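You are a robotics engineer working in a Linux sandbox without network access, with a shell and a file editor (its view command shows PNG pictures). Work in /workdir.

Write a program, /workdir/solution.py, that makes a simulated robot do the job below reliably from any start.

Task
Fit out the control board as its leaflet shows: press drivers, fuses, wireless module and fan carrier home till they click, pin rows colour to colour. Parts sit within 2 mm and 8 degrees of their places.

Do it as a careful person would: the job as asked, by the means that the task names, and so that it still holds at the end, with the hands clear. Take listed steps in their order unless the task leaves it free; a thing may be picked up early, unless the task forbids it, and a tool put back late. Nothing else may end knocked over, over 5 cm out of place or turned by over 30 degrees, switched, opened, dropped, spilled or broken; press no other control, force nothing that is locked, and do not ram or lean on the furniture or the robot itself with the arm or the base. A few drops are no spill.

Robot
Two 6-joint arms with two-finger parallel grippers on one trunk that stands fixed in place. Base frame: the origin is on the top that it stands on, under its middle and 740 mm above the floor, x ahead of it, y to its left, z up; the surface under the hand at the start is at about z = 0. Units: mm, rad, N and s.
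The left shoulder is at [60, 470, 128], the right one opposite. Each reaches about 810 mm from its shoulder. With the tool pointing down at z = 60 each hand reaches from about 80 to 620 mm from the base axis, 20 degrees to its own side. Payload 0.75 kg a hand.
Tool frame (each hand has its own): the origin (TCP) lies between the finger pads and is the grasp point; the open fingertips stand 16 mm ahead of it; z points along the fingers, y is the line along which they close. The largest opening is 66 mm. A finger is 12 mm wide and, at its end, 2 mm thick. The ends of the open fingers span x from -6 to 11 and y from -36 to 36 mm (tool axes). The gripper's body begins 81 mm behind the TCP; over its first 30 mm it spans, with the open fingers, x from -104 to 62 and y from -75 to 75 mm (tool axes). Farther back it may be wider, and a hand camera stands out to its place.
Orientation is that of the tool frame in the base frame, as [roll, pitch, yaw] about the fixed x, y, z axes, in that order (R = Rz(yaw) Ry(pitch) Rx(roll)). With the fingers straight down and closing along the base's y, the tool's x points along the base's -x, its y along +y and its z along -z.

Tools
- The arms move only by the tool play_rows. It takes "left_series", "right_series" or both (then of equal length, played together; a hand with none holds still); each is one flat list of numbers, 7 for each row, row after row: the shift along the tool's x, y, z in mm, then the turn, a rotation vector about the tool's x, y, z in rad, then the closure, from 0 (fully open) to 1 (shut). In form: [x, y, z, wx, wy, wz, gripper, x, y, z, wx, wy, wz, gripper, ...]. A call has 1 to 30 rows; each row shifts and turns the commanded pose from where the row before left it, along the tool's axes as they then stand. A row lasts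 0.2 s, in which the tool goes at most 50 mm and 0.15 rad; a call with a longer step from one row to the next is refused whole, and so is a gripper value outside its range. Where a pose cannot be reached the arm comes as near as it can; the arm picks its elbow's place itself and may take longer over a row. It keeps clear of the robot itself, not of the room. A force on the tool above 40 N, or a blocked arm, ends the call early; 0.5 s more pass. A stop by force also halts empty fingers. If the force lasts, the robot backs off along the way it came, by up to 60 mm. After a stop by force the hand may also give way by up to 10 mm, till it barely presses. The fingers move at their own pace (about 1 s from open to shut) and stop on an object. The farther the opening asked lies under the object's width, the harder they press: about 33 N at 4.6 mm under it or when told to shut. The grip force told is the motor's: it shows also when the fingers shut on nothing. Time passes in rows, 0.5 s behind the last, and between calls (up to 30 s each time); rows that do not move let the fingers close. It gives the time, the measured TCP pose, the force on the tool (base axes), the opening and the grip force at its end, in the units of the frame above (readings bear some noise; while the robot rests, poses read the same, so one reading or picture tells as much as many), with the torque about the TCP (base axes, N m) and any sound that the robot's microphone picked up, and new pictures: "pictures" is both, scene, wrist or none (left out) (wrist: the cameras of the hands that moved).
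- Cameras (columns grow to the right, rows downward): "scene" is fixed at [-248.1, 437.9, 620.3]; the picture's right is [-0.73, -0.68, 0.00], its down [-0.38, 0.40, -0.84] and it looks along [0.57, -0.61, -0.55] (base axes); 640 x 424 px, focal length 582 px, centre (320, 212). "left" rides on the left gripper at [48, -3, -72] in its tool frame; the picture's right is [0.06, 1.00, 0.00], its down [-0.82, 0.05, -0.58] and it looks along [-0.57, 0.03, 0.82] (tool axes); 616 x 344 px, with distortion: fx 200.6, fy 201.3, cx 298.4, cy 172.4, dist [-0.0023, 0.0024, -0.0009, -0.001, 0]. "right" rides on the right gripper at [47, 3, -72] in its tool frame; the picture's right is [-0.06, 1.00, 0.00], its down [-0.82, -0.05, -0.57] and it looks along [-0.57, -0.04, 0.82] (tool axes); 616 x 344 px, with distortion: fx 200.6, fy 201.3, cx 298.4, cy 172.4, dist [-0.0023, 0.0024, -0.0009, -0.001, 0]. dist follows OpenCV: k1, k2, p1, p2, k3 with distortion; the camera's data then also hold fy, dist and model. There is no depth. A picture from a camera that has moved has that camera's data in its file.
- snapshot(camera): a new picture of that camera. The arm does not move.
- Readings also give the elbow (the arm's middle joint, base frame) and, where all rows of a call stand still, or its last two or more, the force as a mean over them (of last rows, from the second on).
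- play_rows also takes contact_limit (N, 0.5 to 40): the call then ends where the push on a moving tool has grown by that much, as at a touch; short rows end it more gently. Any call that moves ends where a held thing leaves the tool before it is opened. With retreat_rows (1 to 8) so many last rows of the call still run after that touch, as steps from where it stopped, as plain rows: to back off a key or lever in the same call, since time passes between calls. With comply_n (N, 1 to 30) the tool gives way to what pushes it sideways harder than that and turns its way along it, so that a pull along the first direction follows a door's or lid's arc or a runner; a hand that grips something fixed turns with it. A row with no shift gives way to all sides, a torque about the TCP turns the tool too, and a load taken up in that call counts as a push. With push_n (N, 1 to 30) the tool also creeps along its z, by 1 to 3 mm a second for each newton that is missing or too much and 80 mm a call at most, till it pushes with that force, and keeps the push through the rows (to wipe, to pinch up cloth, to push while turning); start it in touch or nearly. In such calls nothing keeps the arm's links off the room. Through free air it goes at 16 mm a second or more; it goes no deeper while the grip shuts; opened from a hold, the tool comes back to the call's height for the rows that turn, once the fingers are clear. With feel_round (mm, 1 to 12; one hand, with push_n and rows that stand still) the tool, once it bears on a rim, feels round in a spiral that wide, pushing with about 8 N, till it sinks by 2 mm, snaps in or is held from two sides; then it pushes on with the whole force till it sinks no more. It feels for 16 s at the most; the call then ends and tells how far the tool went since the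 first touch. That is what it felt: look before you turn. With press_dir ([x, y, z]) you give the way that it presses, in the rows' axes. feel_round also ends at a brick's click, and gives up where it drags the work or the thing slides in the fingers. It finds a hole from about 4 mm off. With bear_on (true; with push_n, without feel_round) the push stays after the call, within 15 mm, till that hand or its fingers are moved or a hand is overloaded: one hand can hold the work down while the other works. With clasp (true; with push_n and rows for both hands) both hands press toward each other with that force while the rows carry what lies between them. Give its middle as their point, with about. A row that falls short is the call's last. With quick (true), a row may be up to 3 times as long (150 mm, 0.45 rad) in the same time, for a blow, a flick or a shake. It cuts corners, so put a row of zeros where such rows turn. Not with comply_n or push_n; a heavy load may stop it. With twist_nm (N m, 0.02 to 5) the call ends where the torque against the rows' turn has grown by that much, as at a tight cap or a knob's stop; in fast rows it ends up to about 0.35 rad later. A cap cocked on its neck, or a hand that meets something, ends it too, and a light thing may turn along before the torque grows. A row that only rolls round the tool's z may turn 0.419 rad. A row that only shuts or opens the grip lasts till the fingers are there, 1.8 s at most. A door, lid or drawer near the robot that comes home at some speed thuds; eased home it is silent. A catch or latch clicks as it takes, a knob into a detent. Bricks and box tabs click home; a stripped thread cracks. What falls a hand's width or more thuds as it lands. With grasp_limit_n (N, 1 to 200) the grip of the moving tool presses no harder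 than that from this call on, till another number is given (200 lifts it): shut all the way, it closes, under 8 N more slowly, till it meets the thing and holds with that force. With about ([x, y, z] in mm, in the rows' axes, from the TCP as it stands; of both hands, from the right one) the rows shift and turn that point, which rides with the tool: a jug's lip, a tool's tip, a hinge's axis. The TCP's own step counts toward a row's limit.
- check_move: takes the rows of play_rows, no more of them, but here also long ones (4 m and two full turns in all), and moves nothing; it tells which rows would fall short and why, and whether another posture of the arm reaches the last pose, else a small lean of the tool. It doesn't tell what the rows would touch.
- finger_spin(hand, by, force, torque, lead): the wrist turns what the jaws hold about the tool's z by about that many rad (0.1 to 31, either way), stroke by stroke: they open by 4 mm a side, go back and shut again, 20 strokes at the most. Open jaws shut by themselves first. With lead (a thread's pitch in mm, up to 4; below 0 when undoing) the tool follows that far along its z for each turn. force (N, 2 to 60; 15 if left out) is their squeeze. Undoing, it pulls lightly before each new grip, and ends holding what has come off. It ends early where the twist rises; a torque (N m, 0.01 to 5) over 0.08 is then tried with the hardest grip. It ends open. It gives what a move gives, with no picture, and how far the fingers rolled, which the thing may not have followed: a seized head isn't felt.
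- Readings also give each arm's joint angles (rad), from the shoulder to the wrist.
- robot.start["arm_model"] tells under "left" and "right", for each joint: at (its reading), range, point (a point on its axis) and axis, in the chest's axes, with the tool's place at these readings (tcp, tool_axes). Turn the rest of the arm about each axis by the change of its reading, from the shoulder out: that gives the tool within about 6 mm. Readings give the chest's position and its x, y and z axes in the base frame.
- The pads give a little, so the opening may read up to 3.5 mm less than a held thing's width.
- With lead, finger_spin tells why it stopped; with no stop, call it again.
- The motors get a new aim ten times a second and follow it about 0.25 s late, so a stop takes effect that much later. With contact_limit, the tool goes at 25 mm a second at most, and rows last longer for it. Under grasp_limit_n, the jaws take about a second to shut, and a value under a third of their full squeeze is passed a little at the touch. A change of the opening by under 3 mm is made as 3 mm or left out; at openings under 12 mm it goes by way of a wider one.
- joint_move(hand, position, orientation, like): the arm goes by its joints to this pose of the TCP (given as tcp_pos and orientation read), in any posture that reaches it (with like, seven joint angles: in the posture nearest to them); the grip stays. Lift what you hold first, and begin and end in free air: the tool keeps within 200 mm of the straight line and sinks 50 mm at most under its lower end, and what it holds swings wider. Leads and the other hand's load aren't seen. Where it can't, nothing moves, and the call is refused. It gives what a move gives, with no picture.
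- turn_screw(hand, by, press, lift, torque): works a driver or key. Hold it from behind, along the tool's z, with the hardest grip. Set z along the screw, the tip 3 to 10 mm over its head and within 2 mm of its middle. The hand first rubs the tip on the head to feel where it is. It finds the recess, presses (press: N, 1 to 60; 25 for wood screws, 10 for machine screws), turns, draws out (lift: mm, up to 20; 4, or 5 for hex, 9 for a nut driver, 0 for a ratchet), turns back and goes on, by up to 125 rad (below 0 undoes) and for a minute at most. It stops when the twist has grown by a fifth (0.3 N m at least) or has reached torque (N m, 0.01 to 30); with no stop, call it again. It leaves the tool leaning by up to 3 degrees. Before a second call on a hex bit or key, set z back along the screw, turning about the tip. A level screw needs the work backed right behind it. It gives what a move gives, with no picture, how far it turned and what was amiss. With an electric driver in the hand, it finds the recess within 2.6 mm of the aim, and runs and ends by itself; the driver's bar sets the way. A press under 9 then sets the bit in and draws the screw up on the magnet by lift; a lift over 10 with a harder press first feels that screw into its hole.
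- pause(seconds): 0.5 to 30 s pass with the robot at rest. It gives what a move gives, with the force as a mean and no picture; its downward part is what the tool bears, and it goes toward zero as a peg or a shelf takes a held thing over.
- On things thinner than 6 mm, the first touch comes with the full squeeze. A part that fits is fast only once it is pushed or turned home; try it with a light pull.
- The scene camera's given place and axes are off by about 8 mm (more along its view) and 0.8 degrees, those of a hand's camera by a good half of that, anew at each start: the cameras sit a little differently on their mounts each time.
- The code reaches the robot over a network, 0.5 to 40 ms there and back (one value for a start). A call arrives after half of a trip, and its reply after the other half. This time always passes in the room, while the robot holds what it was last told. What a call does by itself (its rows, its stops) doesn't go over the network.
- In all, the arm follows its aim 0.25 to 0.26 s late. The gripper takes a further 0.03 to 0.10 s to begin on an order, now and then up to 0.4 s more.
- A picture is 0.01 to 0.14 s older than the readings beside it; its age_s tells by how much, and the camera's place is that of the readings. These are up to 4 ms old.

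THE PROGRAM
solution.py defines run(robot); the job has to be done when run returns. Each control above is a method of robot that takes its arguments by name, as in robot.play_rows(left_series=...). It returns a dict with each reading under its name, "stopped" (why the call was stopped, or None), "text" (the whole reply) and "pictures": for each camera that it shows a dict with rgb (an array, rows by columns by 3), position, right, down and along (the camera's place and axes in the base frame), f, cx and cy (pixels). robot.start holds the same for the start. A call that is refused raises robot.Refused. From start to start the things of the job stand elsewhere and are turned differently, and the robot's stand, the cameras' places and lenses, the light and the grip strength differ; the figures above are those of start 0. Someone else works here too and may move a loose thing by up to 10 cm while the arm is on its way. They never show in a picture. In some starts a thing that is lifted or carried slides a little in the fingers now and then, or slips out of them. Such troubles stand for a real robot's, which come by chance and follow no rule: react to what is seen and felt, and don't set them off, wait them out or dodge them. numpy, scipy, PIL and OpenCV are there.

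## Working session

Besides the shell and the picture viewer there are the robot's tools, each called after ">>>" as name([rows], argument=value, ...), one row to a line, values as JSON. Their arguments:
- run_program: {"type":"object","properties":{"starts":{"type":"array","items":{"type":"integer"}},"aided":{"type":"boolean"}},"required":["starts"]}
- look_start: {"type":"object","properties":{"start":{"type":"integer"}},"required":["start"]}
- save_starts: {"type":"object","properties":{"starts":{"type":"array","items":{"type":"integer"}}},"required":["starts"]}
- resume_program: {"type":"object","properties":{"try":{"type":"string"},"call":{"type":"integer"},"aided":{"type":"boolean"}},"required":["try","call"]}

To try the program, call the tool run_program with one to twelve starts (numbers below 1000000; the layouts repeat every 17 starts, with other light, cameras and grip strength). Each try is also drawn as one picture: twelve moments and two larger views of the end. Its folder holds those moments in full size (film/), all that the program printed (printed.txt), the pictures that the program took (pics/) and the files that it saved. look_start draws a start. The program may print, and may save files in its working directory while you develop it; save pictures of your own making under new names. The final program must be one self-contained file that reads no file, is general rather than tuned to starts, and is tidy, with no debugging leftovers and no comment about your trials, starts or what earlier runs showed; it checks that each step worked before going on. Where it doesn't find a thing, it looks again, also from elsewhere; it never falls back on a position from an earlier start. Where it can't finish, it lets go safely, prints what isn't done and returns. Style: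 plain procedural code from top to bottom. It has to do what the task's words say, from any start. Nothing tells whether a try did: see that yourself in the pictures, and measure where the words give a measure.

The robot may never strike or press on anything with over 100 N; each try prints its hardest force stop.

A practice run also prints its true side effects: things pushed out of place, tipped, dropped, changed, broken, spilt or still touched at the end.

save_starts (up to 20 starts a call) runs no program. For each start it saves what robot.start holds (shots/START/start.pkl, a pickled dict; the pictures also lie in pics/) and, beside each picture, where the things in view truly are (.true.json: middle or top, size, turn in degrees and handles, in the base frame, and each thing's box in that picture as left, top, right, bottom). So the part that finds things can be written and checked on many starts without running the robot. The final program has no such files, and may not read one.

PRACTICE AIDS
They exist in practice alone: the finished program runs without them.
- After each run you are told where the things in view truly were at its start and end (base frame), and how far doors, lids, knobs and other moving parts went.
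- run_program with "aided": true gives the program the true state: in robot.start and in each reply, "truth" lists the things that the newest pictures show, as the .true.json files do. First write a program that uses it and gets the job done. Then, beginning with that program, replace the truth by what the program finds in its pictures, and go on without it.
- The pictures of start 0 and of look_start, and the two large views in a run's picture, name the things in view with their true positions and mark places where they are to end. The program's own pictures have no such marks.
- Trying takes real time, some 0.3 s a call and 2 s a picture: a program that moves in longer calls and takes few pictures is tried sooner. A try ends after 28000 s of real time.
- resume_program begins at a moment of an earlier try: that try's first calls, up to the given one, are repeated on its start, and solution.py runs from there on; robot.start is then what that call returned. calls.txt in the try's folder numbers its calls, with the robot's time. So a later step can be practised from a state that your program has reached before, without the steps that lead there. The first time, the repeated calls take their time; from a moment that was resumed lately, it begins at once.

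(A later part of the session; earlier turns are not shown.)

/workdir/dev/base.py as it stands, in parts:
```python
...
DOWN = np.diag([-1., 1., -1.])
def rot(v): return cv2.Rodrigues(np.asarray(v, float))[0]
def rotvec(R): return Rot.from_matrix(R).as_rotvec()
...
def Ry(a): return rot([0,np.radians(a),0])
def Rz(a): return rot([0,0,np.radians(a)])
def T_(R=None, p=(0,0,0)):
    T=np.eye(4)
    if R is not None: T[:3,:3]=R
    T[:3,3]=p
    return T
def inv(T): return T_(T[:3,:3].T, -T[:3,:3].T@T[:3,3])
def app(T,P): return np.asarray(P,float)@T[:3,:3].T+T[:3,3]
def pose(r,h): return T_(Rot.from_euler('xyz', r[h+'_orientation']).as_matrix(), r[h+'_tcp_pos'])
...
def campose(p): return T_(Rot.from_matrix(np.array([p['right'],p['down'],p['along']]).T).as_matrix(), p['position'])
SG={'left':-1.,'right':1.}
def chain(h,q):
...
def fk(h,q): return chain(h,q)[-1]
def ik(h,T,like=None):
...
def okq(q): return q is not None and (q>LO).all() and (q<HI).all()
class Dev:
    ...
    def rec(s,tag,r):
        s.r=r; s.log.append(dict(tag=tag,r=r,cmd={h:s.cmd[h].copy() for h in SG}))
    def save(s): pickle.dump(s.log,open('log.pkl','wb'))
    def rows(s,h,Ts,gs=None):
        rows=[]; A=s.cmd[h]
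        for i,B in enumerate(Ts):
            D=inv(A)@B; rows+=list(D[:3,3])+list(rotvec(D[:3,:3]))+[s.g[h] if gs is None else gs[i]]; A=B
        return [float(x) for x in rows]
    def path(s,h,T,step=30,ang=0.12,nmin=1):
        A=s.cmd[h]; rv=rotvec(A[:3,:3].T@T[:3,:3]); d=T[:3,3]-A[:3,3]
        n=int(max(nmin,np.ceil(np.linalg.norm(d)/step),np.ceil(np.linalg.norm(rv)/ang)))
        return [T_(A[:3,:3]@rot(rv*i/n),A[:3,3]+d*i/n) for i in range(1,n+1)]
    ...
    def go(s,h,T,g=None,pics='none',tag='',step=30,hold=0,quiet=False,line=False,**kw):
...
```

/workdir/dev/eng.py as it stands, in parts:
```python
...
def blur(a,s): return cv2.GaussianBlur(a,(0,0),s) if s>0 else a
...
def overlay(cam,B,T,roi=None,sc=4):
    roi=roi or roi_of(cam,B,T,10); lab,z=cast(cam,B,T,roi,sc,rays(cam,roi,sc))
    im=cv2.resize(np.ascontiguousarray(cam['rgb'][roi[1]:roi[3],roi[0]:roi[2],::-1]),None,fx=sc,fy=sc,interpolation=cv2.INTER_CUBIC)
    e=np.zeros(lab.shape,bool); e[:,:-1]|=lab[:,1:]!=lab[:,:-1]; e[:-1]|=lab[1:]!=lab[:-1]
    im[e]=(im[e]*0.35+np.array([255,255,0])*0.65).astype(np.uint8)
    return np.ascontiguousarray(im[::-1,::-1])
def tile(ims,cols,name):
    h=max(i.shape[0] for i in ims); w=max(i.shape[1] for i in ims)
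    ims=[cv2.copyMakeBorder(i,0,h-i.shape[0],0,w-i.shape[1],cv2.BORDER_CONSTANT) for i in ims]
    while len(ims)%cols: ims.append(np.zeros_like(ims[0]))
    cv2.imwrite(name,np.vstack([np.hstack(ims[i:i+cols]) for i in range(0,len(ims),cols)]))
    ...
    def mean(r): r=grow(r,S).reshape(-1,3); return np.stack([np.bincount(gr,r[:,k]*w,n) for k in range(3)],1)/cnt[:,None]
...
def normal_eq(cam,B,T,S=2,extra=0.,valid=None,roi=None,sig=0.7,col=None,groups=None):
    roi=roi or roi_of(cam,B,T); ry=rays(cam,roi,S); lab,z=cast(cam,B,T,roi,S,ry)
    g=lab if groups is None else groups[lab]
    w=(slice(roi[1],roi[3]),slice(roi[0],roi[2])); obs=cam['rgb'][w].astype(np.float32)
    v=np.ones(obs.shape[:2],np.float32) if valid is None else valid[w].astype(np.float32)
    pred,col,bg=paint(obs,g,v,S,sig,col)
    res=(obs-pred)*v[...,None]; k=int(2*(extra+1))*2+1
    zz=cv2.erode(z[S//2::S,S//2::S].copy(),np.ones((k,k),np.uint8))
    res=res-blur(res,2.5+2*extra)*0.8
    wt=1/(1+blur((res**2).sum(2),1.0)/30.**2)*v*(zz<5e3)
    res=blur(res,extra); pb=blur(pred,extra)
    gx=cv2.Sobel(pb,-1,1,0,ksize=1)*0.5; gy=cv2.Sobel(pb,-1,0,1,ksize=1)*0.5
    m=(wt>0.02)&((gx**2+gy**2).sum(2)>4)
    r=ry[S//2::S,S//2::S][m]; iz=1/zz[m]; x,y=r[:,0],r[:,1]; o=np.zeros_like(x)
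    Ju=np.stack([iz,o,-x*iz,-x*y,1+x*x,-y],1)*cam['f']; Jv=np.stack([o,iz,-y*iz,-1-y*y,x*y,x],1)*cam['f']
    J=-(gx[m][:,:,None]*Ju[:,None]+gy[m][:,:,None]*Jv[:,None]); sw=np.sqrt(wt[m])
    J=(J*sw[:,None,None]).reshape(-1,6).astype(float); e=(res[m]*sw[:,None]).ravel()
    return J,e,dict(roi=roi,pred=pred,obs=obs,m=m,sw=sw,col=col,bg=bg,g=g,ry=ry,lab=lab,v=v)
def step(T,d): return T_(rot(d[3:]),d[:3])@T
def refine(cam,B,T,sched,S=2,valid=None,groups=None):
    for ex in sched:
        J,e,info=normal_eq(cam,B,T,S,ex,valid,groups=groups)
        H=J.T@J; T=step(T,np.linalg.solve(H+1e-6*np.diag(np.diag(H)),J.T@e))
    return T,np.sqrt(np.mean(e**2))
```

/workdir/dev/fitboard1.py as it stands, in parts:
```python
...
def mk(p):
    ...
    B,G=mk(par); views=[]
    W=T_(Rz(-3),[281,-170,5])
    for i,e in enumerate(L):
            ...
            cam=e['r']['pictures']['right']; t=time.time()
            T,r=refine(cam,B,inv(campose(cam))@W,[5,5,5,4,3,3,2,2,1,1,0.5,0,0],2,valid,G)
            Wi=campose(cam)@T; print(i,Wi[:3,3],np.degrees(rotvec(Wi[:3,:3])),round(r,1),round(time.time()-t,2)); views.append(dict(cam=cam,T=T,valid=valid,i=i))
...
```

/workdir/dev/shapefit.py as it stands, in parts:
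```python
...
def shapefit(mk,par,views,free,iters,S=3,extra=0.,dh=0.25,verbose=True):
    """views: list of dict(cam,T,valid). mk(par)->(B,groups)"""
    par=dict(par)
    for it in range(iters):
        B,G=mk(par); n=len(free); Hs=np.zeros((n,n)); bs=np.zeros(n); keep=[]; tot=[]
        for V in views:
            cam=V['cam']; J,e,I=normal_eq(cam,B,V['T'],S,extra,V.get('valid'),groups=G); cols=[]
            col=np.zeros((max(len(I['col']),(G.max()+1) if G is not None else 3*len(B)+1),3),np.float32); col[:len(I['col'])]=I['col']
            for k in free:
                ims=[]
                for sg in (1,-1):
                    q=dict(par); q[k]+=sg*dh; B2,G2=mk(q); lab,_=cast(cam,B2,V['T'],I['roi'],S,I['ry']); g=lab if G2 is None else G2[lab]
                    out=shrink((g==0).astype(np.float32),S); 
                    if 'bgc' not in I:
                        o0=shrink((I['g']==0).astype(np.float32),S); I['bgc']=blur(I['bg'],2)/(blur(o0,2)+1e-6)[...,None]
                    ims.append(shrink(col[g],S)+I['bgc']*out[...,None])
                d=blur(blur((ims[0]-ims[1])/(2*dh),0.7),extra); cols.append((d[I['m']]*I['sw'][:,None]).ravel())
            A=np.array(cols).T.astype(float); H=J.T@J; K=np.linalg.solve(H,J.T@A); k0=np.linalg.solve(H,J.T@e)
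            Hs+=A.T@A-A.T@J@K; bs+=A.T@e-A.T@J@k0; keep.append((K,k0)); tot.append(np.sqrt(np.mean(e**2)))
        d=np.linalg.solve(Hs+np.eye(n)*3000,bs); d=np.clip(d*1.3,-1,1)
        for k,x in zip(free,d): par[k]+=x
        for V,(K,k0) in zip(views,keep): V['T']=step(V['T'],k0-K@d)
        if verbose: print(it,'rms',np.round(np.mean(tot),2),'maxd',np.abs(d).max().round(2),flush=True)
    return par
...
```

View /workdir/v/a.png

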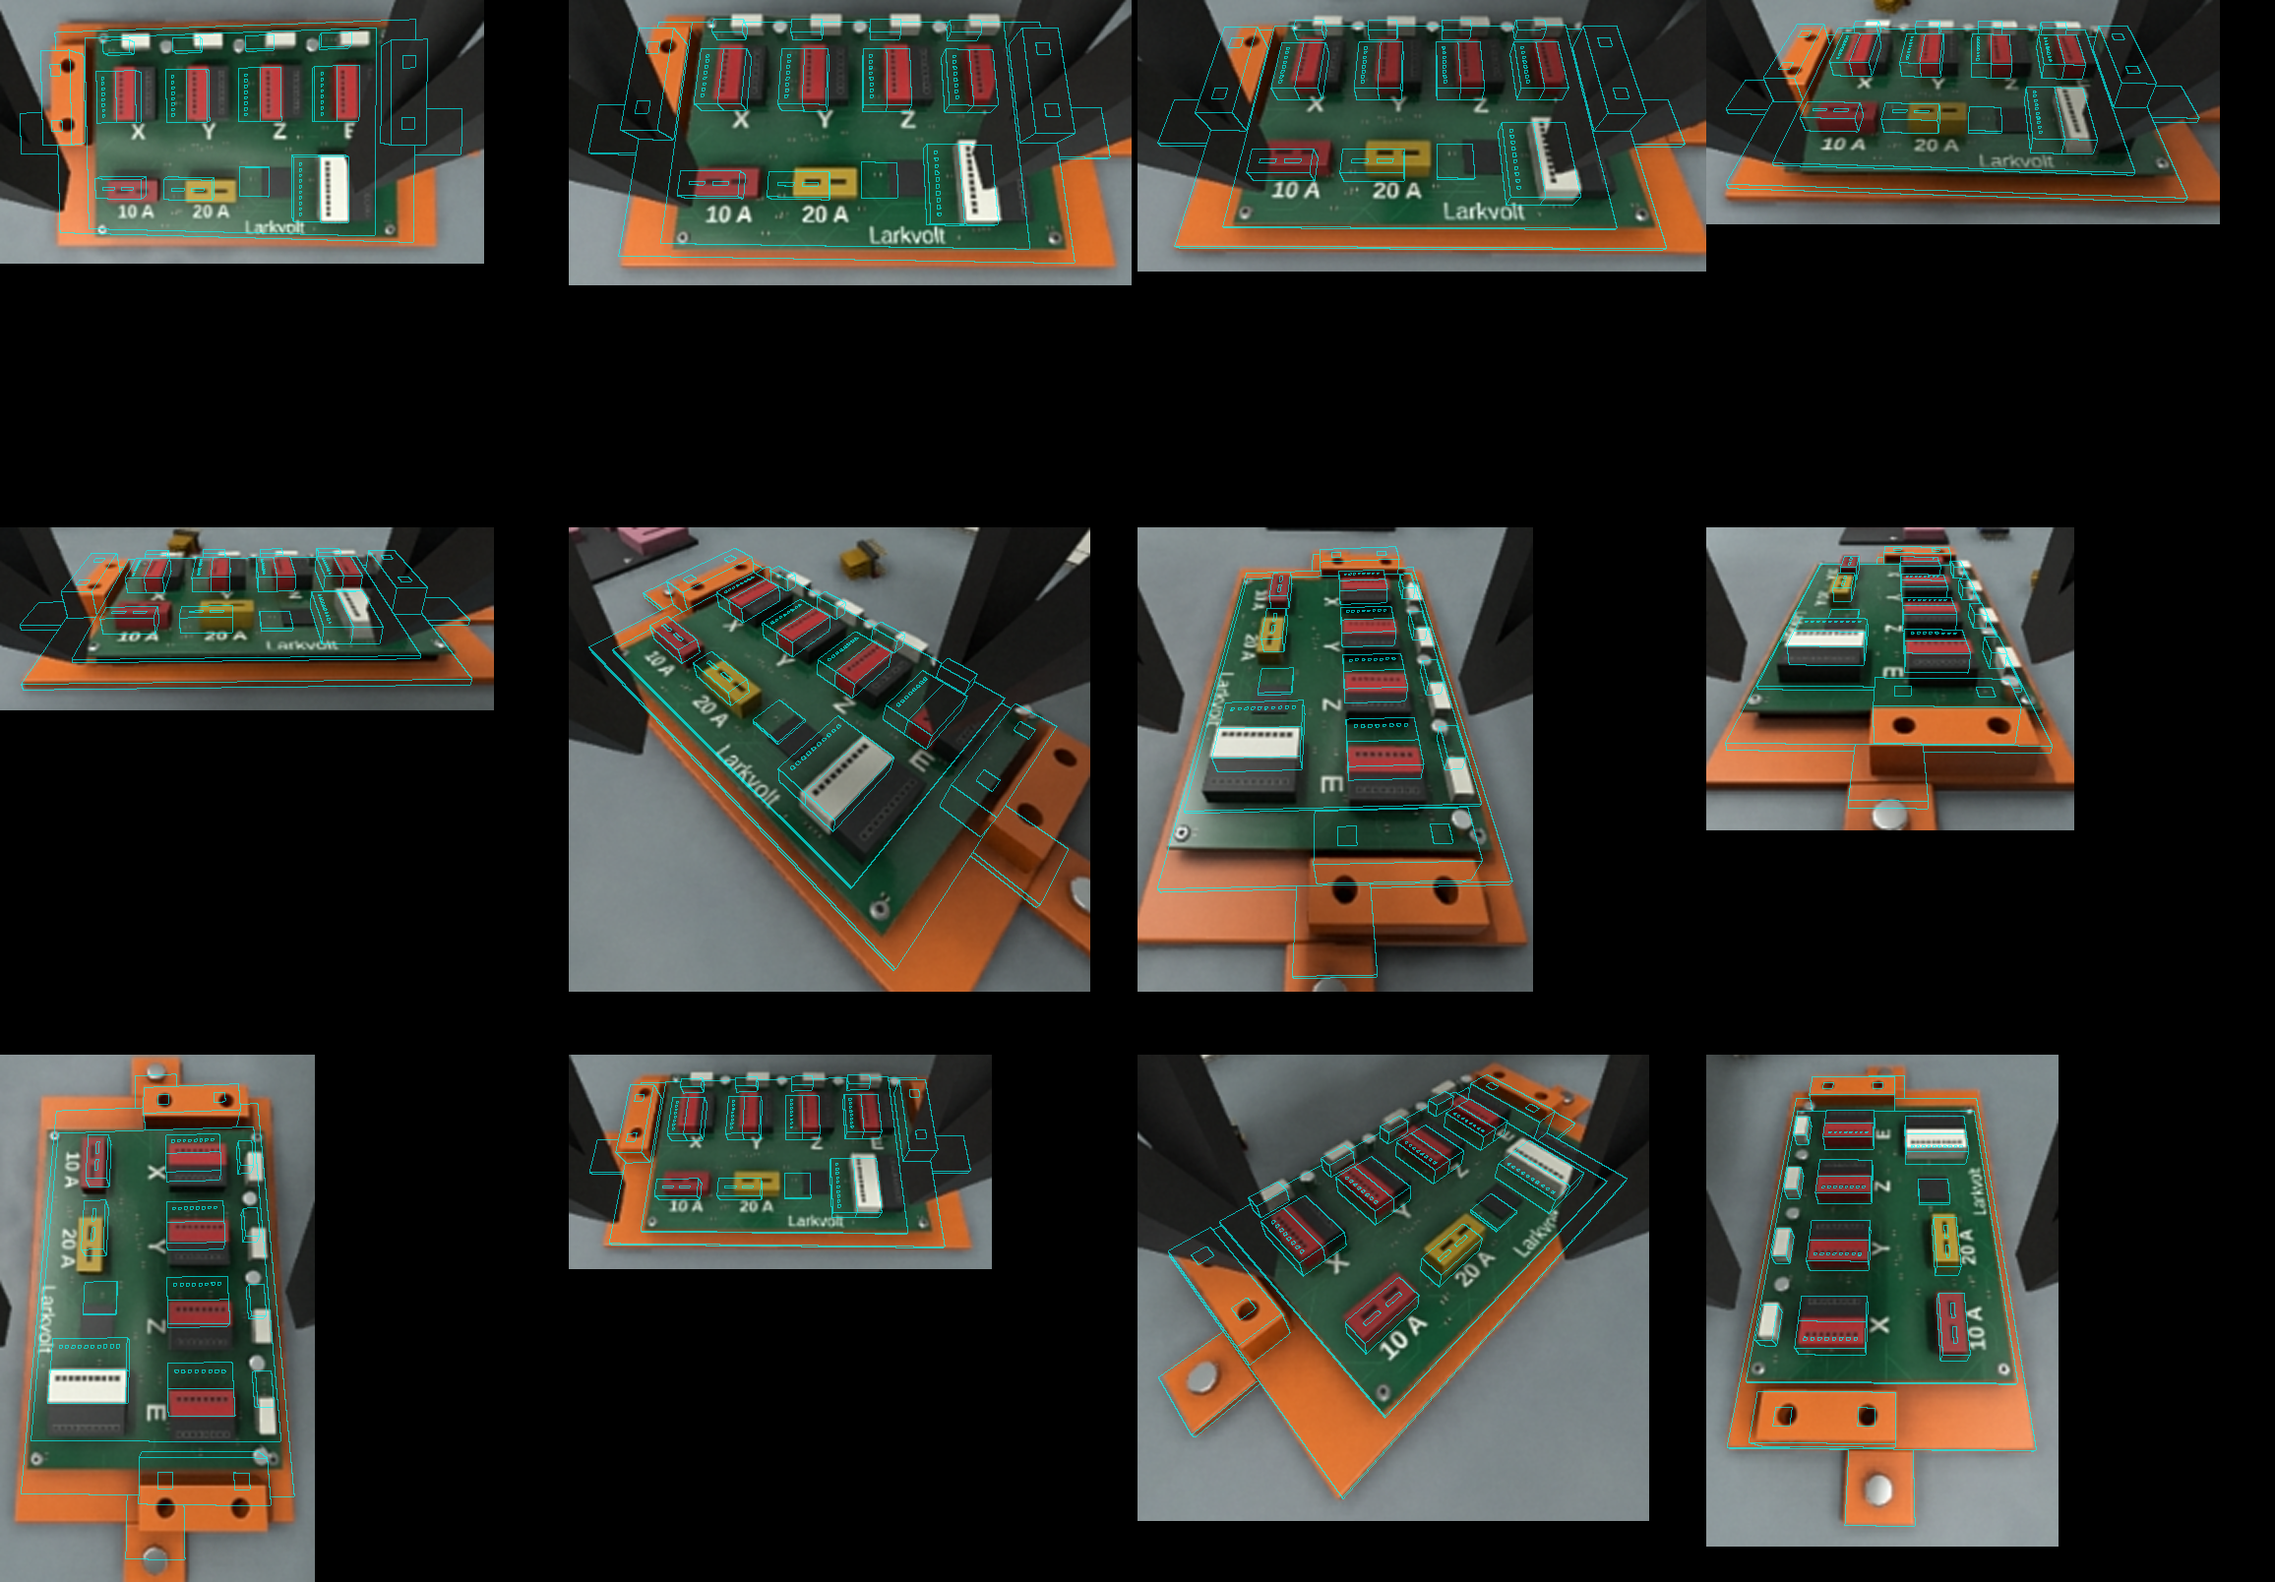

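```bash
cd /workdir/dev; sed -i 's/W=T_(Rz(-3),\[281,-170,5\])/W=T_(Rz(-3),[282,-177,9])/; s/\[5,5,5,4,3,3,2,2,1,1,0.5,0,0\]/[4]*8+[2]*8+[1]*5+[0]*5/' fitboard1.py; python3 fitboard1.py; cat > fitboard2.py <<'EOF'
from fitboard1 import *
par,views=pickle.load(open('board1.pkl','rb'))
free=[k for k in par if k not in ('pz','sy')]
par['sy']=0
vs=[v for v in views if v['i'] in (3,5,6,7,8,9,10,12,13,14,17,20,22,24)]
par=shapefit(mk,par,vs,free,4,S=2,extra=1.0,dh=0.4)
print({k:round(float(v),2) for k,v in par.items()})
pickle.dump((par,views),open('board2.pkl','wb'))
EOF
time python3 fitboard2.py
```

```text
2 [ 280.26 -180.18   12.34] [-2.58  2.34 -2.74] 10.7 0.81
3 [ 277.36 -178.35   11.29] [-1.35  2.28 -3.57] 9.9 0.97
4 [ 275.14 -178.57   10.43] [-0.77  0.49 -3.9 ] 9.7 0.93
5 [ 278.2  -178.87    5.26] [ 0.87 -1.49 -3.97] 9.6 0.67
6 [ 283.1  -178.63    3.36] [ 3.55  2.82 -2.86] 10.7 0.49
7 [ 278.2  -180.35    6.94] [ 1.56  0.39 -3.49] 9.7 1.6
8 [ 282.51 -179.06    5.85] [ 0.55  0.69 -1.92] 11.2 1.07
9 [ 283.08 -170.82    5.05] [-1.54  2.22 -2.99] 11.4 0.67
10 [ 281.14 -176.81   10.8 ] [-0.15  1.96 -3.2 ] 10.5 1.03
11 [ 274.09 -181.24   12.33] [-1.36  1.15 -4.04] 9.5 0.57
12 [ 273.91 -173.19   11.78] [ 1.8   2.03 -3.4 ] 8.8 1.49
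13 [ 277.56 -171.72   13.19] [ 1.75  2.43 -3.83] 10.2 0.98
14 [ 280.47 -172.12   11.72] [ 2.22  2.09 -4.29] 10.4 1.25
15 [ 280.46 -183.15   15.02] [-1.95  1.3  -2.66] 10.7 0.47
16 [ 278.89 -179.8    10.55] [-9.36 -2.89 -7.1 ] 10.5 0.47
17 [ 274.03 -174.79    9.3 ] [ 0.73  1.05 -2.53] 10.1 1.63
18 [ 278.1  -174.5    13.19] [-0.1   2.98 -3.31] 10.5 1.36
19 [ 279.25 -176.96    7.98] [ 0.09  4.37 -3.68] 10.3 1.99
20 [ 284.05 -178.07    9.83] [-1.76  1.73 -2.93] 11.6 1.43
21 [ 282.29 -178.71    2.06] [-0.11 -3.09 -2.08] 9.7 1.01
22 [ 276.96 -176.93   12.6 ] [-0.29  2.83 -3.09] 9.8 1.26
23 [ 277.91 -178.97    8.69] [ 1.53 -0.05 -3.  ] 9.7 1.07
24 [ 282.13 -179.19    9.18] [-0.33  1.18 -2.64] 10.0 1.27
0 rms 7.79 maxd 0.87
1 rms 7.42 maxd 0.57
2 rms 7.2 maxd 0.42
3 rms 7.03 maxd 0.29
{'fx0': -53.61, 'fx1': 52.15, 'fy': 89.5, 'fz': 3.97, 'px': 48.26, 'py': 69.26, 'pz': 11.0, 'pt': 2.01, 'sx': 16.82, 'sp': 32.6, 'sl': 24.11, 'sw': 19.49, 'sz': 19.41, 'hx': -26.19, 'hy1': 50.02, 'hy2': 15.66, 'hw': 9.56, 'hl': 22.23, 'hz': 19.41, 'wx': -25.29, 'wy': -44.01, 'wl': 28.54, 'ww': 24.03, 'wz': 19.37, 'cx': -23.7, 'cy': -14.15, 'cs': 13.65, 'cz': 12.6, 'kx': 40.62, 'kw': 6.19, 'kl': 12.76, 'kz': 17.92, 'ky': 0.18, 'ox': 16.45, 'oy': 79.84, 'ol': 47.17, 'ow': 15.7, 'oz': 16.26, 'ty': 99.13, 'tw': 22.63, 'tz': 4.31, 'tx': -0.57, 'hd': 13.34, 'hs': 5.43, 'hox': 16.37, 'hoy': 80.14, 'sd': 4.37, 'sll': 5.66, 'slw': 1.64, 'hh': 1.48, 'sy': 0.0}
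real	0m58.526s
user	1m3.453s
sys	0m0.585s
```

```bash
cd /workdir/dev; python3 - <<'EOF'
s=open('eng.py').read()
a=s.index("    res=res-blur(res,2.5+2*extra)*0.8"); b=s.index("    r=ry[S//2::S")
s=s[:a]+"""    def band(a): return blur(a,extra)-0.9*blur(a,2.5+2*extra)
    res=band(res); pb=band(pred)
    gx=cv2.Sobel(pb,-1,1,0,ksize=1)*0.5; gy=cv2.Sobel(pb,-1,0,1,ksize=1)*0.5; g2=(gx**2+gy**2).sum(2)
    wt=1/(1+blur((res**2).sum(2),1.0+extra)/((8/(1+extra))**2+blur(g2,1.0+extra)*(0.5+extra)**2))*v*(zz<5e3)
    m=(wt>0.02)&(g2>2/(1+extra)**2)
"""+s[b:]
s=s.replace("k=int(2*(extra+1))*2+1","k=int(2*(extra+1.5))*2+1")
s=s.replace("T=step(T,np.linalg.solve(H+1e-6*np.diag(np.diag(H)),J.T@e))","T=step(T,1.2*np.linalg.solve(H+1e-6*np.diag(np.diag(H)),J.T@e))")
open('eng.py','w').write(s)
s=open('shapefit.py').read()
s=s.replace("d=blur(blur((ims[0]-ims[1])/(2*dh),0.7),extra);","d=blur((ims[0]-ims[1])/(2*dh),0.7); d=blur(d,extra)-0.9*blur(d,2.5+2*extra);").replace("np.eye(n)*3000","np.eye(n)*1000")
open('shapefit.py','w').write(s)
EOF
cat > fitboard2.py <<'EOF'
from fitboard1 import *
par,views=pickle.load(open('board2.pkl','rb'))
free=[k for k in par if k not in ('pz','sy')]
B,G=mk(par)
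for V in views: V['T'],_=refine(V['cam'],B,V['T'],[2,2,2,1,1,1],2,valid,G)
vs=[v for v in views if v['i'] in (3,5,6,7,8,9,10,12,13,14,17,20,22,24)]
par=shapefit(mk,par,vs,free,3,S=2,extra=0.8,dh=0.4)
par=shapefit(mk,par,vs,free,5,S=3,extra=0,dh=0.25)
print({k:round(float(v),2) for k,v in par.items()})
B,G=mk(par)
for V in views:
    V['T'],r=refine(V['cam'],B,V['T'],[1,1,0,0,0,0],3,valid,G); Wi=campose(V['cam'])@V['T']; print(V['i'],Wi[:3,3],np.degrees(rotvec(Wi[:3,:3])),round(r,1))
pickle.dump((par,views),open('board3.pkl','wb'))
tile([overlay(V['cam'],B,V['T'],(150,50,430,270),sc=3) for V in views if V['i'] in (7,17)],2,'../v/a.png')
EOF
time python3 fitboard2.py
```

```text
0 rms 6.12 maxd 0.58
1 rms 6.0 maxd 0.72
2 rms 5.97 maxd 0.19
0 rms 5.08 maxd 0.22
1 rms 5.02 maxd 0.25
2 rms 5.0 maxd 0.18
3 rms 4.99 maxd 0.13
4 rms 4.98 maxd 0.16
{'fx0': -54.16, 'fx1': 52.28, 'fy': 90.04, 'fz': 3.6, 'px': 48.22, 'py': 69.28, 'pz': 11.0, 'pt': 4.4, 'sx': 16.8, 'sp': 32.59, 'sl': 23.49, 'sw': 18.61, 'sz': 19.68, 'hx': -26.34, 'hy1': 50.02, 'hy2': 15.51, 'hw': 9.63, 'hl': 22.05, 'hz': 19.5, 'wx': -25.35, 'wy': -44.23, 'wl': 28.37, 'ww': 23.67, 'wz': 19.46, 'cx': -23.51, 'cy': -14.25, 'cs': 13.2, 'cz': 12.72, 'kx': 40.75, 'kw': 5.98, 'kl': 12.66, 'kz': 18.18, 'ky': 0.08, 'ox': 16.71, 'oy': 80.31, 'ol': 45.97, 'ow': 15.34, 'oz': 15.86, 'ty': 99.69, 'tw': 22.62, 'tz': 3.91, 'tx': -0.57, 'hd': 13.39, 'hs': 5.63, 'hox': 16.56, 'hoy': 80.38, 'sd': 4.41, 'sll': 5.65, 'slw': 1.76, 'hh': 1.71, 'sy': 0.0}
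2 [ 281.34 -179.26   14.93] [-1.94  0.88 -2.71] 5.8
3 [ 278.07 -177.58   12.96] [-0.94  0.67 -3.31] 4.8
4 [ 275.56 -177.52   11.65] [-0.07  0.74 -3.63] 4.2
5 [ 272.35 -178.45   10.51] [ 0.8   0.73 -3.69] 4.3
6 [ 270.33 -178.19    8.72] [ 1.85  0.57 -3.43] 4.8
7 [ 277.08 -181.92    9.79] [ 0.21  1.03 -3.72] 4.3
8 [ 282.16 -183.23   10.67] [-0.1   1.15 -3.68] 5.6
9 [ 283.65 -175.27    7.78] [-1.86  1.04 -2.91] 5.9
10 [ 282.45 -176.94   13.75] [ 0.07 -1.3  -3.48] 5.4
11 [ 274.33 -180.25   14.09] [-0.31  1.02 -3.5 ] 4.6
12 [ 275.01 -173.11   11.81] [ 0.27  0.83 -3.77] 4.2
13 [ 278.2  -171.71   13.21] [ 0.22  1.26 -3.7 ] 5.2
14 [ 282.25 -171.44   13.74] [ 0.69  1.08 -3.82] 5.3
15 [ 281.25 -182.21   17.85] [-1.77  0.61 -2.66] 5.8
16 [ 280.   -179.88   12.13] [-9.55 -4.34 -7.14] 5.4
17 [ 273.62 -172.99   11.29] [-0.05  0.72 -3.65] 4.7
18 [ 279.35 -173.24   14.84] [-1.7   0.82 -2.86] 5.3
19 [ 280.63 -176.81   10.17] [-0.15  0.78 -3.67] 4.8
20 [ 285.01 -178.07   10.63] [-1.77  0.55 -2.97] 5.4
21 [ 280.98 -177.15    2.36] [ 0.22 -4.65 -3.28] 4.6
22 [ 277.95 -175.89   14.06] [-1.75  0.77 -2.86] 4.7
23 [ 278.08 -179.39   10.1 ] [-0.14  0.85 -3.69] 4.4
24 [ 282.64 -179.52   10.65] [-1.79  0.75 -2.95] 4.8
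real	3m18.745s
user	3m37.183s
sys	0m1.121s
```

View /workdir/v/a.png

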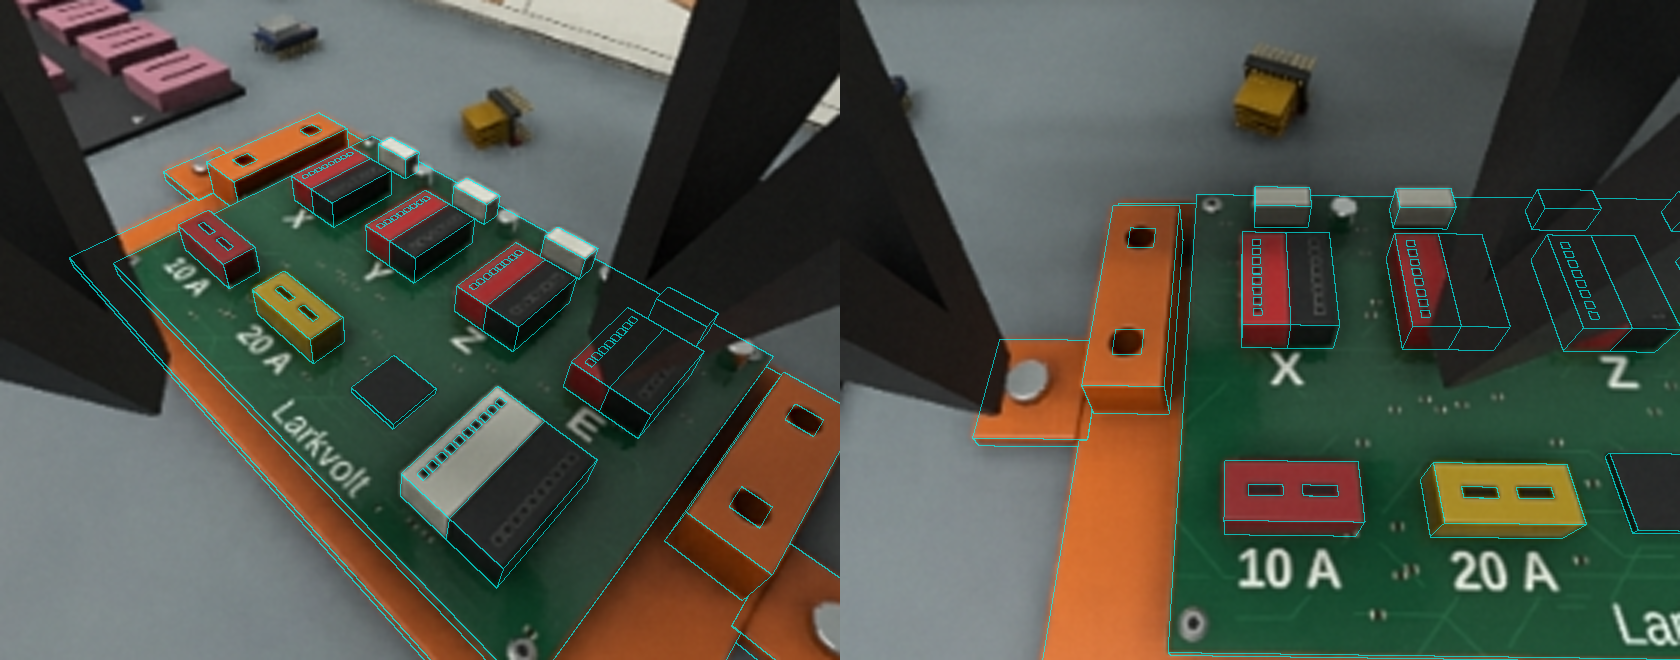

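```bash
cd /workdir/dev; cat > calib1.py <<'EOF'
from eng import *
from scipy.optimize import least_squares
L=pickle.load(open('/workdir/runs/005_start0/log.pkl','rb'))
par,views=pickle.load(open('board3.pkl','rb')); views=[v for v in views if v['i'] not in (16,21)]
h='right'
def grav(h,q):
    C=chain(h,q); s=SG[h]; ax=[C[0][:3,2]*s,C[1][:3,1],C[2][:3,1],C[3][:3,0]*s,C[4][:3,1],C[5][:3,0]*s]
    com=[(1,0.79,app(C[1],[10,0,206])),(2,0.32,app(C[2],[105,0,0])),(3,0.41,app(C[3],[50,0,0])),(4,0.11,app(C[4],[46,0,10])),(5,0.6,app(C[5],[30,0,15]))]
    return np.array([sum(m*9.81e-3*np.dot(ax[j],np.cross(c-C[j][:3,3],[0,0,-1])) for k,m,c in com if k>=j) for j in range(6)])
data=[]
for v in views:
    e=L[v['i']]; q=ik(h,pose(e['r'],h)); qc=ik(h,e['cmd'][h]); qp=ik(h,pose(L[v['i']-1]['r'],h))
    data.append((q,inv(pose(e['r'],h))@campose(v['cam']),v['T'],grav(h,q),qc-q,np.sign(q-qp)))
C0=data[0][1]
for d in data: print(d[0],d[3],d[4]*1000)
def model(x,use):
    out=[]
    for q,_,T,g,lag,sg in data:
        qq=q+x[0:6]
        if 'g' in use: qq=qq+x[19:25]*g
        if 'b' in use: qq=qq+x[25:31]*np.tanh(g/0.1)
        if 's' in use: qq=qq+x[31:37]*sg
        T=T.copy(); T[:3,3]*=x[18]
        W=fk(h,qq)@C0@T_(rot(x[9:12]),x[6:9])@T
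        out.append(np.r_[W[:3,3]-x[12:15],np.degrees(rotvec(W[:3,:3]@rot(x[15:18]).T))*3])
    return np.array(out)
for use in ('','g','gb','gs','gbs'):
    x0=np.zeros(37); x0[12:15]=[281,-177,0]; x0[18]=1.04; x0[17]=-0.05
    pr=np.r_[[0.05]*6,[4]*3,[0.01]*3,100,100,3,0.002,0.002,1,0.1,[0.05]*6,[0.05]*6,[0.05]*6]
    r=least_squares(lambda x:np.r_[model(x,use).ravel()/0.3,(x-x0)/pr],x0); x=r.x
    print(use,'rms',np.sqrt((model(x,use)**2).mean(0)),'\n off',np.degrees(x[:6]),'cam',x[6:9],np.degrees(x[9:12]),'board',x[12:15],np.degrees(x[15:18]),'scale',round(x[18],4),'\n g',np.degrees(x[19:25]),'b',np.degrees(x[25:31]),'s',np.degrees(x[31:37]))
EOF
python3 calib1.py
```

```text
[0.74 0.37 1.53 0.4  1.68 0.69] [ 0.    5.94  2.96 -0.26 -0.29  0.  ] [-2.72 15.7  -5.54 -1.53 14.64  2.56]
[0.89 0.21 1.8  0.22 1.31 0.82] [ 0.    5.14  3.01 -0.1  -0.09 -0.  ] [  4.76 -19.45   6.49  -6.25  -2.44   7.36]
[1.05 0.1  1.97 0.   1.09 1.05] [ 0.    4.53  3.06  0.07  0.05 -0.  ] [  2.22 -14.44   6.4   -2.63  -2.03   5.07]
[ 1.28  0.02  2.1  -0.31  0.98  1.45] [ 0.    4.02  3.01  0.25  0.04 -0.  ] [  4.02 -14.92   8.29   0.55  -2.97   3.47]
[ 1.51  0.03  2.21 -0.67  0.97  1.93] [ 0.    3.83  2.72  0.39 -0.15  0.  ] [ -1.23  13.08   2.46  10.52  -4.55 -10.88]
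[ 1.   -0.09  2.24 -0.06  0.82  0.25] [ 0.    3.51  3.09  0.04  0.23 -0.  ] [ -4.74 -11.35   1.98   7.04   4.52  -6.66]
[ 0.74 -0.08  2.18  0.16  0.92 -0.92] [ 0.    3.6   3.13 -0.15  0.16 -0.  ] [-2.64 18.11 -8.76 -0.9   0.94 -3.48]
[ 0.39 -0.15  2.43  0.72  0.79 -1.68] [ 0.    2.83  2.79 -0.35 -0.06  0.  ] [ -0.46  -9.08   6.72 -10.04 -11.21   7.66]
[ 1.03  0.32  1.64 -0.22  1.56 -0.49] [ 0.    5.65  2.96  0.13 -0.22 -0.  ] [  2.01  17.94 -12.75  -1.13   6.04  -1.8 ]
[1.07 0.01 1.87 0.07 1.31 1.05] [ 0.    4.27  3.27  0.02  0.01 -0.  ] [  0.77 -12.53   5.31   9.21  -2.06  -2.72]
[ 1.12  0.2   1.82 -0.09  1.15  1.95] [ 0.    5.13  3.04  0.14 -0.05  0.  ] [  2.95  16.88 -14.4    0.36  -0.67   2.8 ]
[0.99 0.21 1.74 0.05 1.12 2.54] [ 0.    5.28  3.18  0.01 -0.    0.  ] [-4.74 12.98 -5.68  8.6  -8.47 -3.64]
[ 0.93  0.23  1.72 -0.01  1.1  -2.99] [ 0.    5.39  3.19 -0.   -0.   -0.  ] [-0.69 10.37 -4.47 -1.17 -1.97  0.51]
[0.74 0.32 1.38 0.41 1.88 0.77] [ 0.    5.82  3.11 -0.27 -0.28  0.  ] [-2.64 10.81 -8.32  4.01  3.25  8.48]
[ 1.04  0.31  1.74 -0.01  1.1   1.04] [ 0.    5.76  3.09  0.07  0.05 -0.  ] [ -2.25  11.49  -3.27   5.14 -12.02   2.98]
[0.83 0.56 1.39 0.37 1.56 0.75] [ 0.    6.84  2.96 -0.23 -0.24  0.  ] [ -1.84  13.15 -11.21   2.75   7.36   1.67]
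[0.87 0.09 2.09 0.01 0.98 0.87] [ 0.    4.29  2.87  0.05  0.06 -0.  ] [  4.16 -19.81  15.47  -5.97  -8.44   1.98]
[0.65 0.34 1.76 0.31 1.47 0.54] [ 0.    5.49  2.69 -0.18 -0.28  0.  ] [-2.25 13.22 -9.19  0.17  3.83  1.69]
[0.88 0.44 1.59 0.4  1.46 0.77] [ 0.    6.2   2.86 -0.23 -0.23  0.  ] [ -3.27  11.83 -10.57   3.2    9.17  -3.14]
[ 1.    0.03  2.17 -0.    0.95  1.  ] [ 0.    3.92  2.82  0.06  0.05 -0.  ] [  3.31 -16.33   7.23   0.51  -0.84   1.45]
[0.73 0.26 1.89 0.35 1.4  0.6 ] [ 0.    5.    2.63 -0.19 -0.27  0.  ] [ -1.33  15.43 -10.98   0.96   8.21  -1.39]
 rms [0.84 1.73 0.38 1.12 0.68 0.33] 
 off [-0.02  1.32  0.23 -0.01 -0.92 -3.34] cam [-0.99 -2.12  3.22] [-0.36  0.22  0.01] board [ 280.8  -175.75   -5.89] [-0.49  0.76 -0.27] scale 1.0356 
 g [0. 0. 0. 0. 0. 0.] b [0. 0. 0. 0. 0. 0.] s [0. 0. 0. 0. 0. 0.]
g rms [0.82 1.57 0.37 1.09 0.75 0.5 ] 
 off [-0.    1.18  0.45  0.01 -0.87 -3.34] cam [-0.99 -0.64  0.51] [-0.4   0.22  0.01] board [ 281.55 -174.61   -0.45] [-0.16  0.57 -0.24] scale 1.0392 
 g [-0.   -0.04 -0.11 -1.03 -0.98  0.21] b [0. 0. 0. 0. 0. 0.] s [0. 0. 0. 0. 0. 0.]
gb rms [0.84 1.55 0.37 1.1  0.75 0.48] 
 off [ 0.    0.6   0.19 -0.   -0.85 -3.34] cam [-1.   -0.69  0.56] [-0.39  0.21  0.01] board [ 281.68 -174.49   -0.44] [-0.17  0.56 -0.23] scale 1.0392 
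 g [ 0.   -0.04 -0.1  -0.7  -0.52  0.09] b [ 0.    0.6   0.19 -0.09 -0.1   0.92] s [0. 0. 0. 0. 0. 0.]
gs rms [0.9  1.43 0.34 1.16 0.69 0.41] 
 off [-0.    1.52  0.08 -0.04 -0.97 -3.36] cam [-0.92 -0.6  -0.19] [-0.37  0.24  0.02] board [ 282.19 -173.71   -0.43] [-0.14  0.52 -0.2 ] scale 1.0407 
 g [-0.   -0.08 -0.04 -1.18 -1.48  1.01] b [ 0.  0. -0. -0.  0. -0.] s [-0.08  0.01 -0.01 -0.02 -0.11  0.03]
gbs rms [0.91 1.42 0.35 1.16 0.68 0.38] 
 off [-0.    0.78  0.02 -0.05 -0.97 -3.36] cam [-0.9  -0.58 -0.25] [-0.37  0.25  0.03] board [ 282.2  -173.66   -0.41] [-0.14  0.53 -0.2 ] scale 1.0408 
 g [-0.   -0.08 -0.04 -1.06 -2.01  0.54] b [-0.    0.78  0.02 -0.03  0.11  5.42] s [-0.09  0.01 -0.02 -0.03 -0.13  0.04]
```

```bash
cd /workdir/dev; cat >> calib1.py <<'EOF'
    if use=='g':
        for v,d,m in zip(views,data,model(x,use)): print(v['i'],d[0],m[:3],m[3:]/3)
EOF
sed -i 's/^for d in data: print.*//; s/for use in (.*/for use in ("g",):/' calib1.py; python3 calib1.py
```

```text
g rms [0.82 1.57 0.37 1.09 0.75 0.5 ] 
 off [-0.    1.18  0.45  0.01 -0.87 -3.34] cam [-0.99 -0.64  0.51] [-0.4   0.22  0.01] board [ 281.55 -174.61   -0.45] [-0.16  0.57 -0.24] scale 1.0392 
 g [-0.   -0.04 -0.11 -1.03 -0.98  0.21] b [0. 0. 0. 0. 0. 0.] s [0. 0. 0. 0. 0. 0.]
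2 [0.74 0.37 1.53 0.4  1.68 0.69] [ 0.54 -0.56 -0.05] [ 0.08  0.36 -0.02]
3 [0.89 0.21 1.8  0.22 1.31 0.82] [ 0.09 -0.23  0.04] [ 0.12 -0.01  0.  ]
4 [1.05 0.1  1.97 0.   1.09 1.05] [-0.27  0.16 -0.13] [ 0.09 -0.15  0.08]
5 [ 1.28  0.02  2.1  -0.31  0.98  1.45] [-1.54  0.32  0.03] [ 0.   -0.17  0.31]
6 [ 1.51  0.03  2.21 -0.67  0.97  1.93] [-2.42 -0.06  0.01] [-0.09 -0.41  0.52]
7 [ 1.   -0.09  2.24 -0.06  0.82  0.25] [-0.81 -0.68 -0.06] [ 0.31 -0.08 -0.04]
8 [ 0.74 -0.08  2.18  0.16  0.92 -0.92] [ 0.08 -1.73  0.42] [ 0.44  0.28 -0.28]
9 [ 0.39 -0.15  2.43  0.72  0.79 -1.68] [ 0.27  6.69 -0.78] [-1.49 -0.54 -0.26]
10 [ 1.03  0.32  1.64 -0.22  1.56 -0.49] [-0.36 -0.82  0.13] [ 0.16 -0.2  -0.02]
11 [1.07 0.01 1.87 0.07 1.31 1.05] [0.18 0.01 0.24] [0.12 0.15 0.05]
12 [ 1.12  0.2   1.82 -0.09  1.15  1.95] [0.19 0.14 0.17] [-0.19  0.    0.01]
13 [0.99 0.21 1.74 0.05 1.12 2.54] [ 1.04 -0.46  0.5 ] [-0.19  0.22 -0.09]
14 [ 0.93  0.23  1.72 -0.01  1.1  -2.99] [ 1.22 -0.49  0.58] [ 0.1   0.49 -0.14]
15 [0.74 0.32 1.38 0.41 1.88 0.77] [ 0.6  -0.53  0.71] [0.26 0.19 0.07]
17 [ 1.04  0.31  1.74 -0.01  1.1   1.04] [-0.53  0.44 -0.43] [ 0.14 -0.25  0.09]
18 [0.83 0.56 1.39 0.37 1.56 0.75] [0.1  0.06 0.03] [ 0.09  0.23 -0.04]
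19 [0.87 0.09 2.09 0.01 0.98 0.87] [ 0.04 -0.13 -0.65] [ 0.07 -0.08 -0.05]
20 [0.65 0.34 1.76 0.31 1.47 0.54] [ 0.89 -0.62 -0.22] [-0.02  0.01 -0.12]
22 [0.88 0.44 1.59 0.4  1.46 0.77] [-0.01 -0.41 -0.05] [-0.01  0.2  -0.07]
23 [ 1.    0.03  2.17 -0.    0.95  1.  ] [-0.08 -0.22 -0.3 ] [-0.01 -0.01  0.06]
24 [0.73 0.26 1.89 0.35 1.4  0.6 ] [ 0.79 -0.87 -0.2 ] [-0.11  0.2  -0.07]
```

```bash
cd /workdir; cat > solution.py <<'EOF'
import sys; sys.path.insert(0,'/workdir/dev')
from base import *
def frame(z,x):
    z=np.array(z,float); z/=np.linalg.norm(z); x=np.array(x,float); x-=z*(x@z); x/=np.linalg.norm(x)
    return np.array([x,np.cross(z,x),z]).T
def run(robot):
    D=Dev(robot)
    for h,s in (('left',1),('right',-1)):
        for g in (0,0.3,0.5,0.7,0.85,1.0):
            D.go(h,T_(Rz(-45*s)@Ry(30)@DOWN,[130,170*s,40]),g=g,pics='wrist',tag='own',hold=6,quiet=True)
        D.go(h,T_(DOWN,[250,200*s,200]),g=0.6,quiet=True)
    P=np.array([230,0,200.])
    # the left hand seen from the right one
    for zl,xl in (([0,-1,-1],[-1,0,0]),([0,-1,-1],[0,-1,1]),([0,-1,-0.2],[0,0,-1]),([1,-1,-0.3],[0,0,-1])):
        D.go('left',T_(frame(zl,xl),P),g=0.7,quiet=True)
        for d in (130,70):
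            zr=np.array([0,1,-0.5])/np.hypot(1,.5)
            D.go('right',T_(frame(zr,[0,0,-1]),P-zr*d+[0,10,20]),g=0,pics='both',tag='cross',hold=3)
        D.go('right',T_(DOWN,[250,-200,200]),g=0.6,quiet=True)
    # how near may the hands come
    for name,xl,xr in (('cam-cam',[0,-1,1],[0,1,1]),('cam-back',[0,1,-1],[0,1,1]),('side-cam',[-1,0,0],[0,1,1]),('side-side',[-1,0,0],[-1,0,0])):
        Rl=frame([0,-1,-1],xl); Rr=frame([0,1,-1],xr)
        Tl=T_(Rl,P-Rl[:,2]*12); 
        if not okq(ik('left',Tl)) or not okq(ik('right',T_(Rr,P))): print(name,'no ik',ik('left',Tl),ik('right',T_(Rr,P))); continue
        D.go('left',Tl,g=0.7,quiet=True)
        D.go('right',T_(Rr,P-Rr[:,2]*90),g=0.6,quiet=True)
        r=robot.check_move(right_series=[0,0,10,0,0,0,0.6]*8); print(name,r['text'])
        r=D.go('right',T_(Rr,P-Rr[:,2]*35),line=True,step=10,pics='both',tag='near')
        D.go('right',T_(Rr,P-Rr[:,2]*90),line=True,quiet=True)
        D.go('right',T_(DOWN,[250,-200,200]),quiet=True)
    D.go('left',T_(DOWN,[250,200,200]),quiet=True)
    # small steps of single joints
    T=T_(DOWN,[300,-170,100]); D.go('right',T,quiet=True); q=ik('right',T)
    for j in range(6):
        out=[]
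        for a in (40,0,-10,-15,-20,-25,-30,-20,-10,0,5,10,15,20,0):
            qq=q.copy(); qq[j]+=a/1000; T=fk('right',qq)
            r=robot.play_rows(right_series=D.rows('right',[T,T])); D.cmd['right']=T; D.rec('step',r)
            out.append('%d:%.0f'%(a,1000*(ik('right',pose(r,'right'))-q)[j]))
        print('J',j+1,' '.join(out))
    D.save()
EOF
```

```text
(no output)
```

>>> run_program(starts=[0], aided=true)

```text
start 0: the program ran to its end; ended at 232 s after 146 calls; force stops 0; side effects: none; picture: runs/006_start0/film.png
truly, at the start (base frame, mm): blue motor driver middle [349.0, 172.0, 7.0], turned 131.0 degrees; blue motor driver middle [338.0, 102.0, 12.0], turned 83.0 degrees; blue motor driver middle [422.0, 72.0, 7.0], turned 20.0 degrees; gold motor driver middle [379.0, -125.0, 7.0], turned 155.0 degrees; red fuse middle [151.0, 50.0, 3.0], turned 58.0 degrees; yellow fuse middle [380.0, 122.0, 3.0], turned -27.0 degrees; wireless module middle [369.0, -2.0, 7.0], turned -88.0 degrees; fan carrier middle [307.0, -359.0, 24.0], turned 28.0 degrees; spare gear middle [281.0, 234.0, 25.0], turned -90.0 degrees; board leaflet middle [568.0, -166.0, 133.0], turned -87.0 degrees; cover nut middle [281.0, 379.0, 97.0], turned -90.0 degrees; extruder cover middle [281.0, 424.0, 85.0], turned -90.0 degrees; stripped gear middle [281.0, 413.0, 68.0], turned -84.0 degrees; extruder leaflet middle [585.0, 424.0, 133.0], turned -90.0 degrees
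truly, at the end (base frame, mm): blue motor driver middle [349.0, 172.0, 7.0], turned 131.0 degrees; blue motor driver middle [338.0, 102.0, 12.0], turned 83.0 degrees; blue motor driver middle [422.0, 72.0, 7.0], turned 20.0 degrees; gold motor driver middle [379.0, -125.0, 7.0], turned 155.0 degrees; red fuse middle [151.0, 50.0, 3.0], turned 58.0 degrees; yellow fuse middle [380.0, 122.0, 3.0], turned -27.0 degrees; wireless module middle [369.0, -2.0, 7.0], turned -88.0 degrees; fan carrier middle [307.0, -359.0, 24.0], turned 28.0 degrees; spare gear middle [281.0, 234.0, 25.0], turned -90.0 degrees; board leaflet middle [568.0, -166.0, 133.0], turned -87.0 degrees; extruder leaflet middle [585.0, 424.0, 133.0], turned -90.0 degrees
16 cross right [ 230.   -106.28  278.14] err [-0.3   1.98 -2.24] dq [ 5.33  8.54 -3.52 -5.56 -2.21  0.87] None [5.7, 7.2, 3.7] 66.0
17 cross right [230.   -52.61 251.3 ] err [-1.9  -4.89  0.3 ] dq [ -3.9  -16.7   16.38   5.52   2.72 -14.19] None [-4.3, -9.4, -1.8] 66.0
20 cross right [ 230.   -106.28  278.14] err [-0.7   1.18 -2.44] dq [  1.33   7.54  -3.52 -10.56   6.79   2.87] None [7.8, 8.3, 3.4] 66.0
21 cross right [230.   -52.61 251.3 ] err [-3.   -4.29  1.9 ] dq [  1.1  -19.7    9.38 -24.48   3.72  20.81] None [-4.2, -8.6, -1.8] 66.0
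24 cross right [ 230.   -106.28  278.14] err [ 0.    0.68 -2.24] dq [ 1.33  5.54 -2.52 -6.56  1.79 -2.13] None [6.3, 7.1, 3.3] 66.0
25 cross right [230.   -52.61 251.3 ] err [-2.2  -4.09 -0.2 ] dq [ -0.9  -14.7   15.38  -1.48   0.72  -9.19] None [-4.6, -9.8, -2.4] 66.0
28 cross right [ 230.   -106.28  278.14] err [-0.6   1.38 -2.24] dq [ 3.33  7.54 -3.52 -8.56  3.79  2.87] None [6.7, 7.7, 3.0] 66.0
29 cross right [230.   -52.61 251.3 ] err [-1.8  -4.79  0.4 ] dq [ -3.9  -14.7   11.38 -10.48   9.72   4.81] None [-4.7, -9.4, -2.0] 66.0
cam-cam every row is in reach
33 near right [230.   -24.75 224.75] err [-0.9  -4.45  4.05] dq [ -2.87 -19.65  10.78  -4.66   2.68  -0.64] None [-0.8, -4.0, 1.7] 26.0
cam-back every row is in reach
38 near right [230.   -24.75 224.75] err [-0.6  -4.95  2.35] dq [ -4.87 -17.65  14.78   1.34   0.68 -11.64] None [-1.9, -6.3, 0.1] 26.0
side-cam every row is in reach
43 near right [230.   -24.75 224.75] err [-0.9  -4.65  1.65] dq [ -1.87 -15.65  12.78  -7.66   2.68  -0.64] None [-1.6, -6.1, -0.1] 26.0
side-side every row is in reach
48 near right [230.   -24.75 224.75] err [-0.3  -4.75  0.25] dq [ -2.87 -12.65  10.78 -12.66   5.68   8.15] None [-4.2, -9.8, -3.5] 26.0
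J 1 40:37 0:4 -10:-7 -15:-9 -20:-14 -25:-20 -30:-26 -20:-22 -10:-12 0:-2 5:2 10:7 15:12 20:17 0:4
J 2 40:23 0:18 -10:8 -15:2 -20:1 -25:-4 -30:-9 -20:-10 -10:-10 0:-10 5:-10 10:-1 15:2 20:10 0:9
J 3 40:35 0:10 -10:1 -15:-6 -20:-8 -25:-15 -30:-20 -20:-20 -10:-18 0:-14 5:-3 10:1 15:8 20:13 0:13
J 4 40:35 0:0 -10:-4 -15:-11 -20:-12 -25:-26 -30:-26 -20:-22 -10:-9 0:-5 5:-0 10:2 15:7 20:21 0:0
J 5 40:33 0:-0 -10:-4 -15:-8 -20:-15 -25:-21 -30:-26 -20:-20 -10:-11 0:-11 5:3 10:4 15:10 20:14 0:6
J 6 40:33 0:2 -10:-11 -15:-16 -20:-15 -25:-15 -30:-27 -20:-28 -10:-10 0:-8 5:-0 10:3 15:9 20:23 0:3
```

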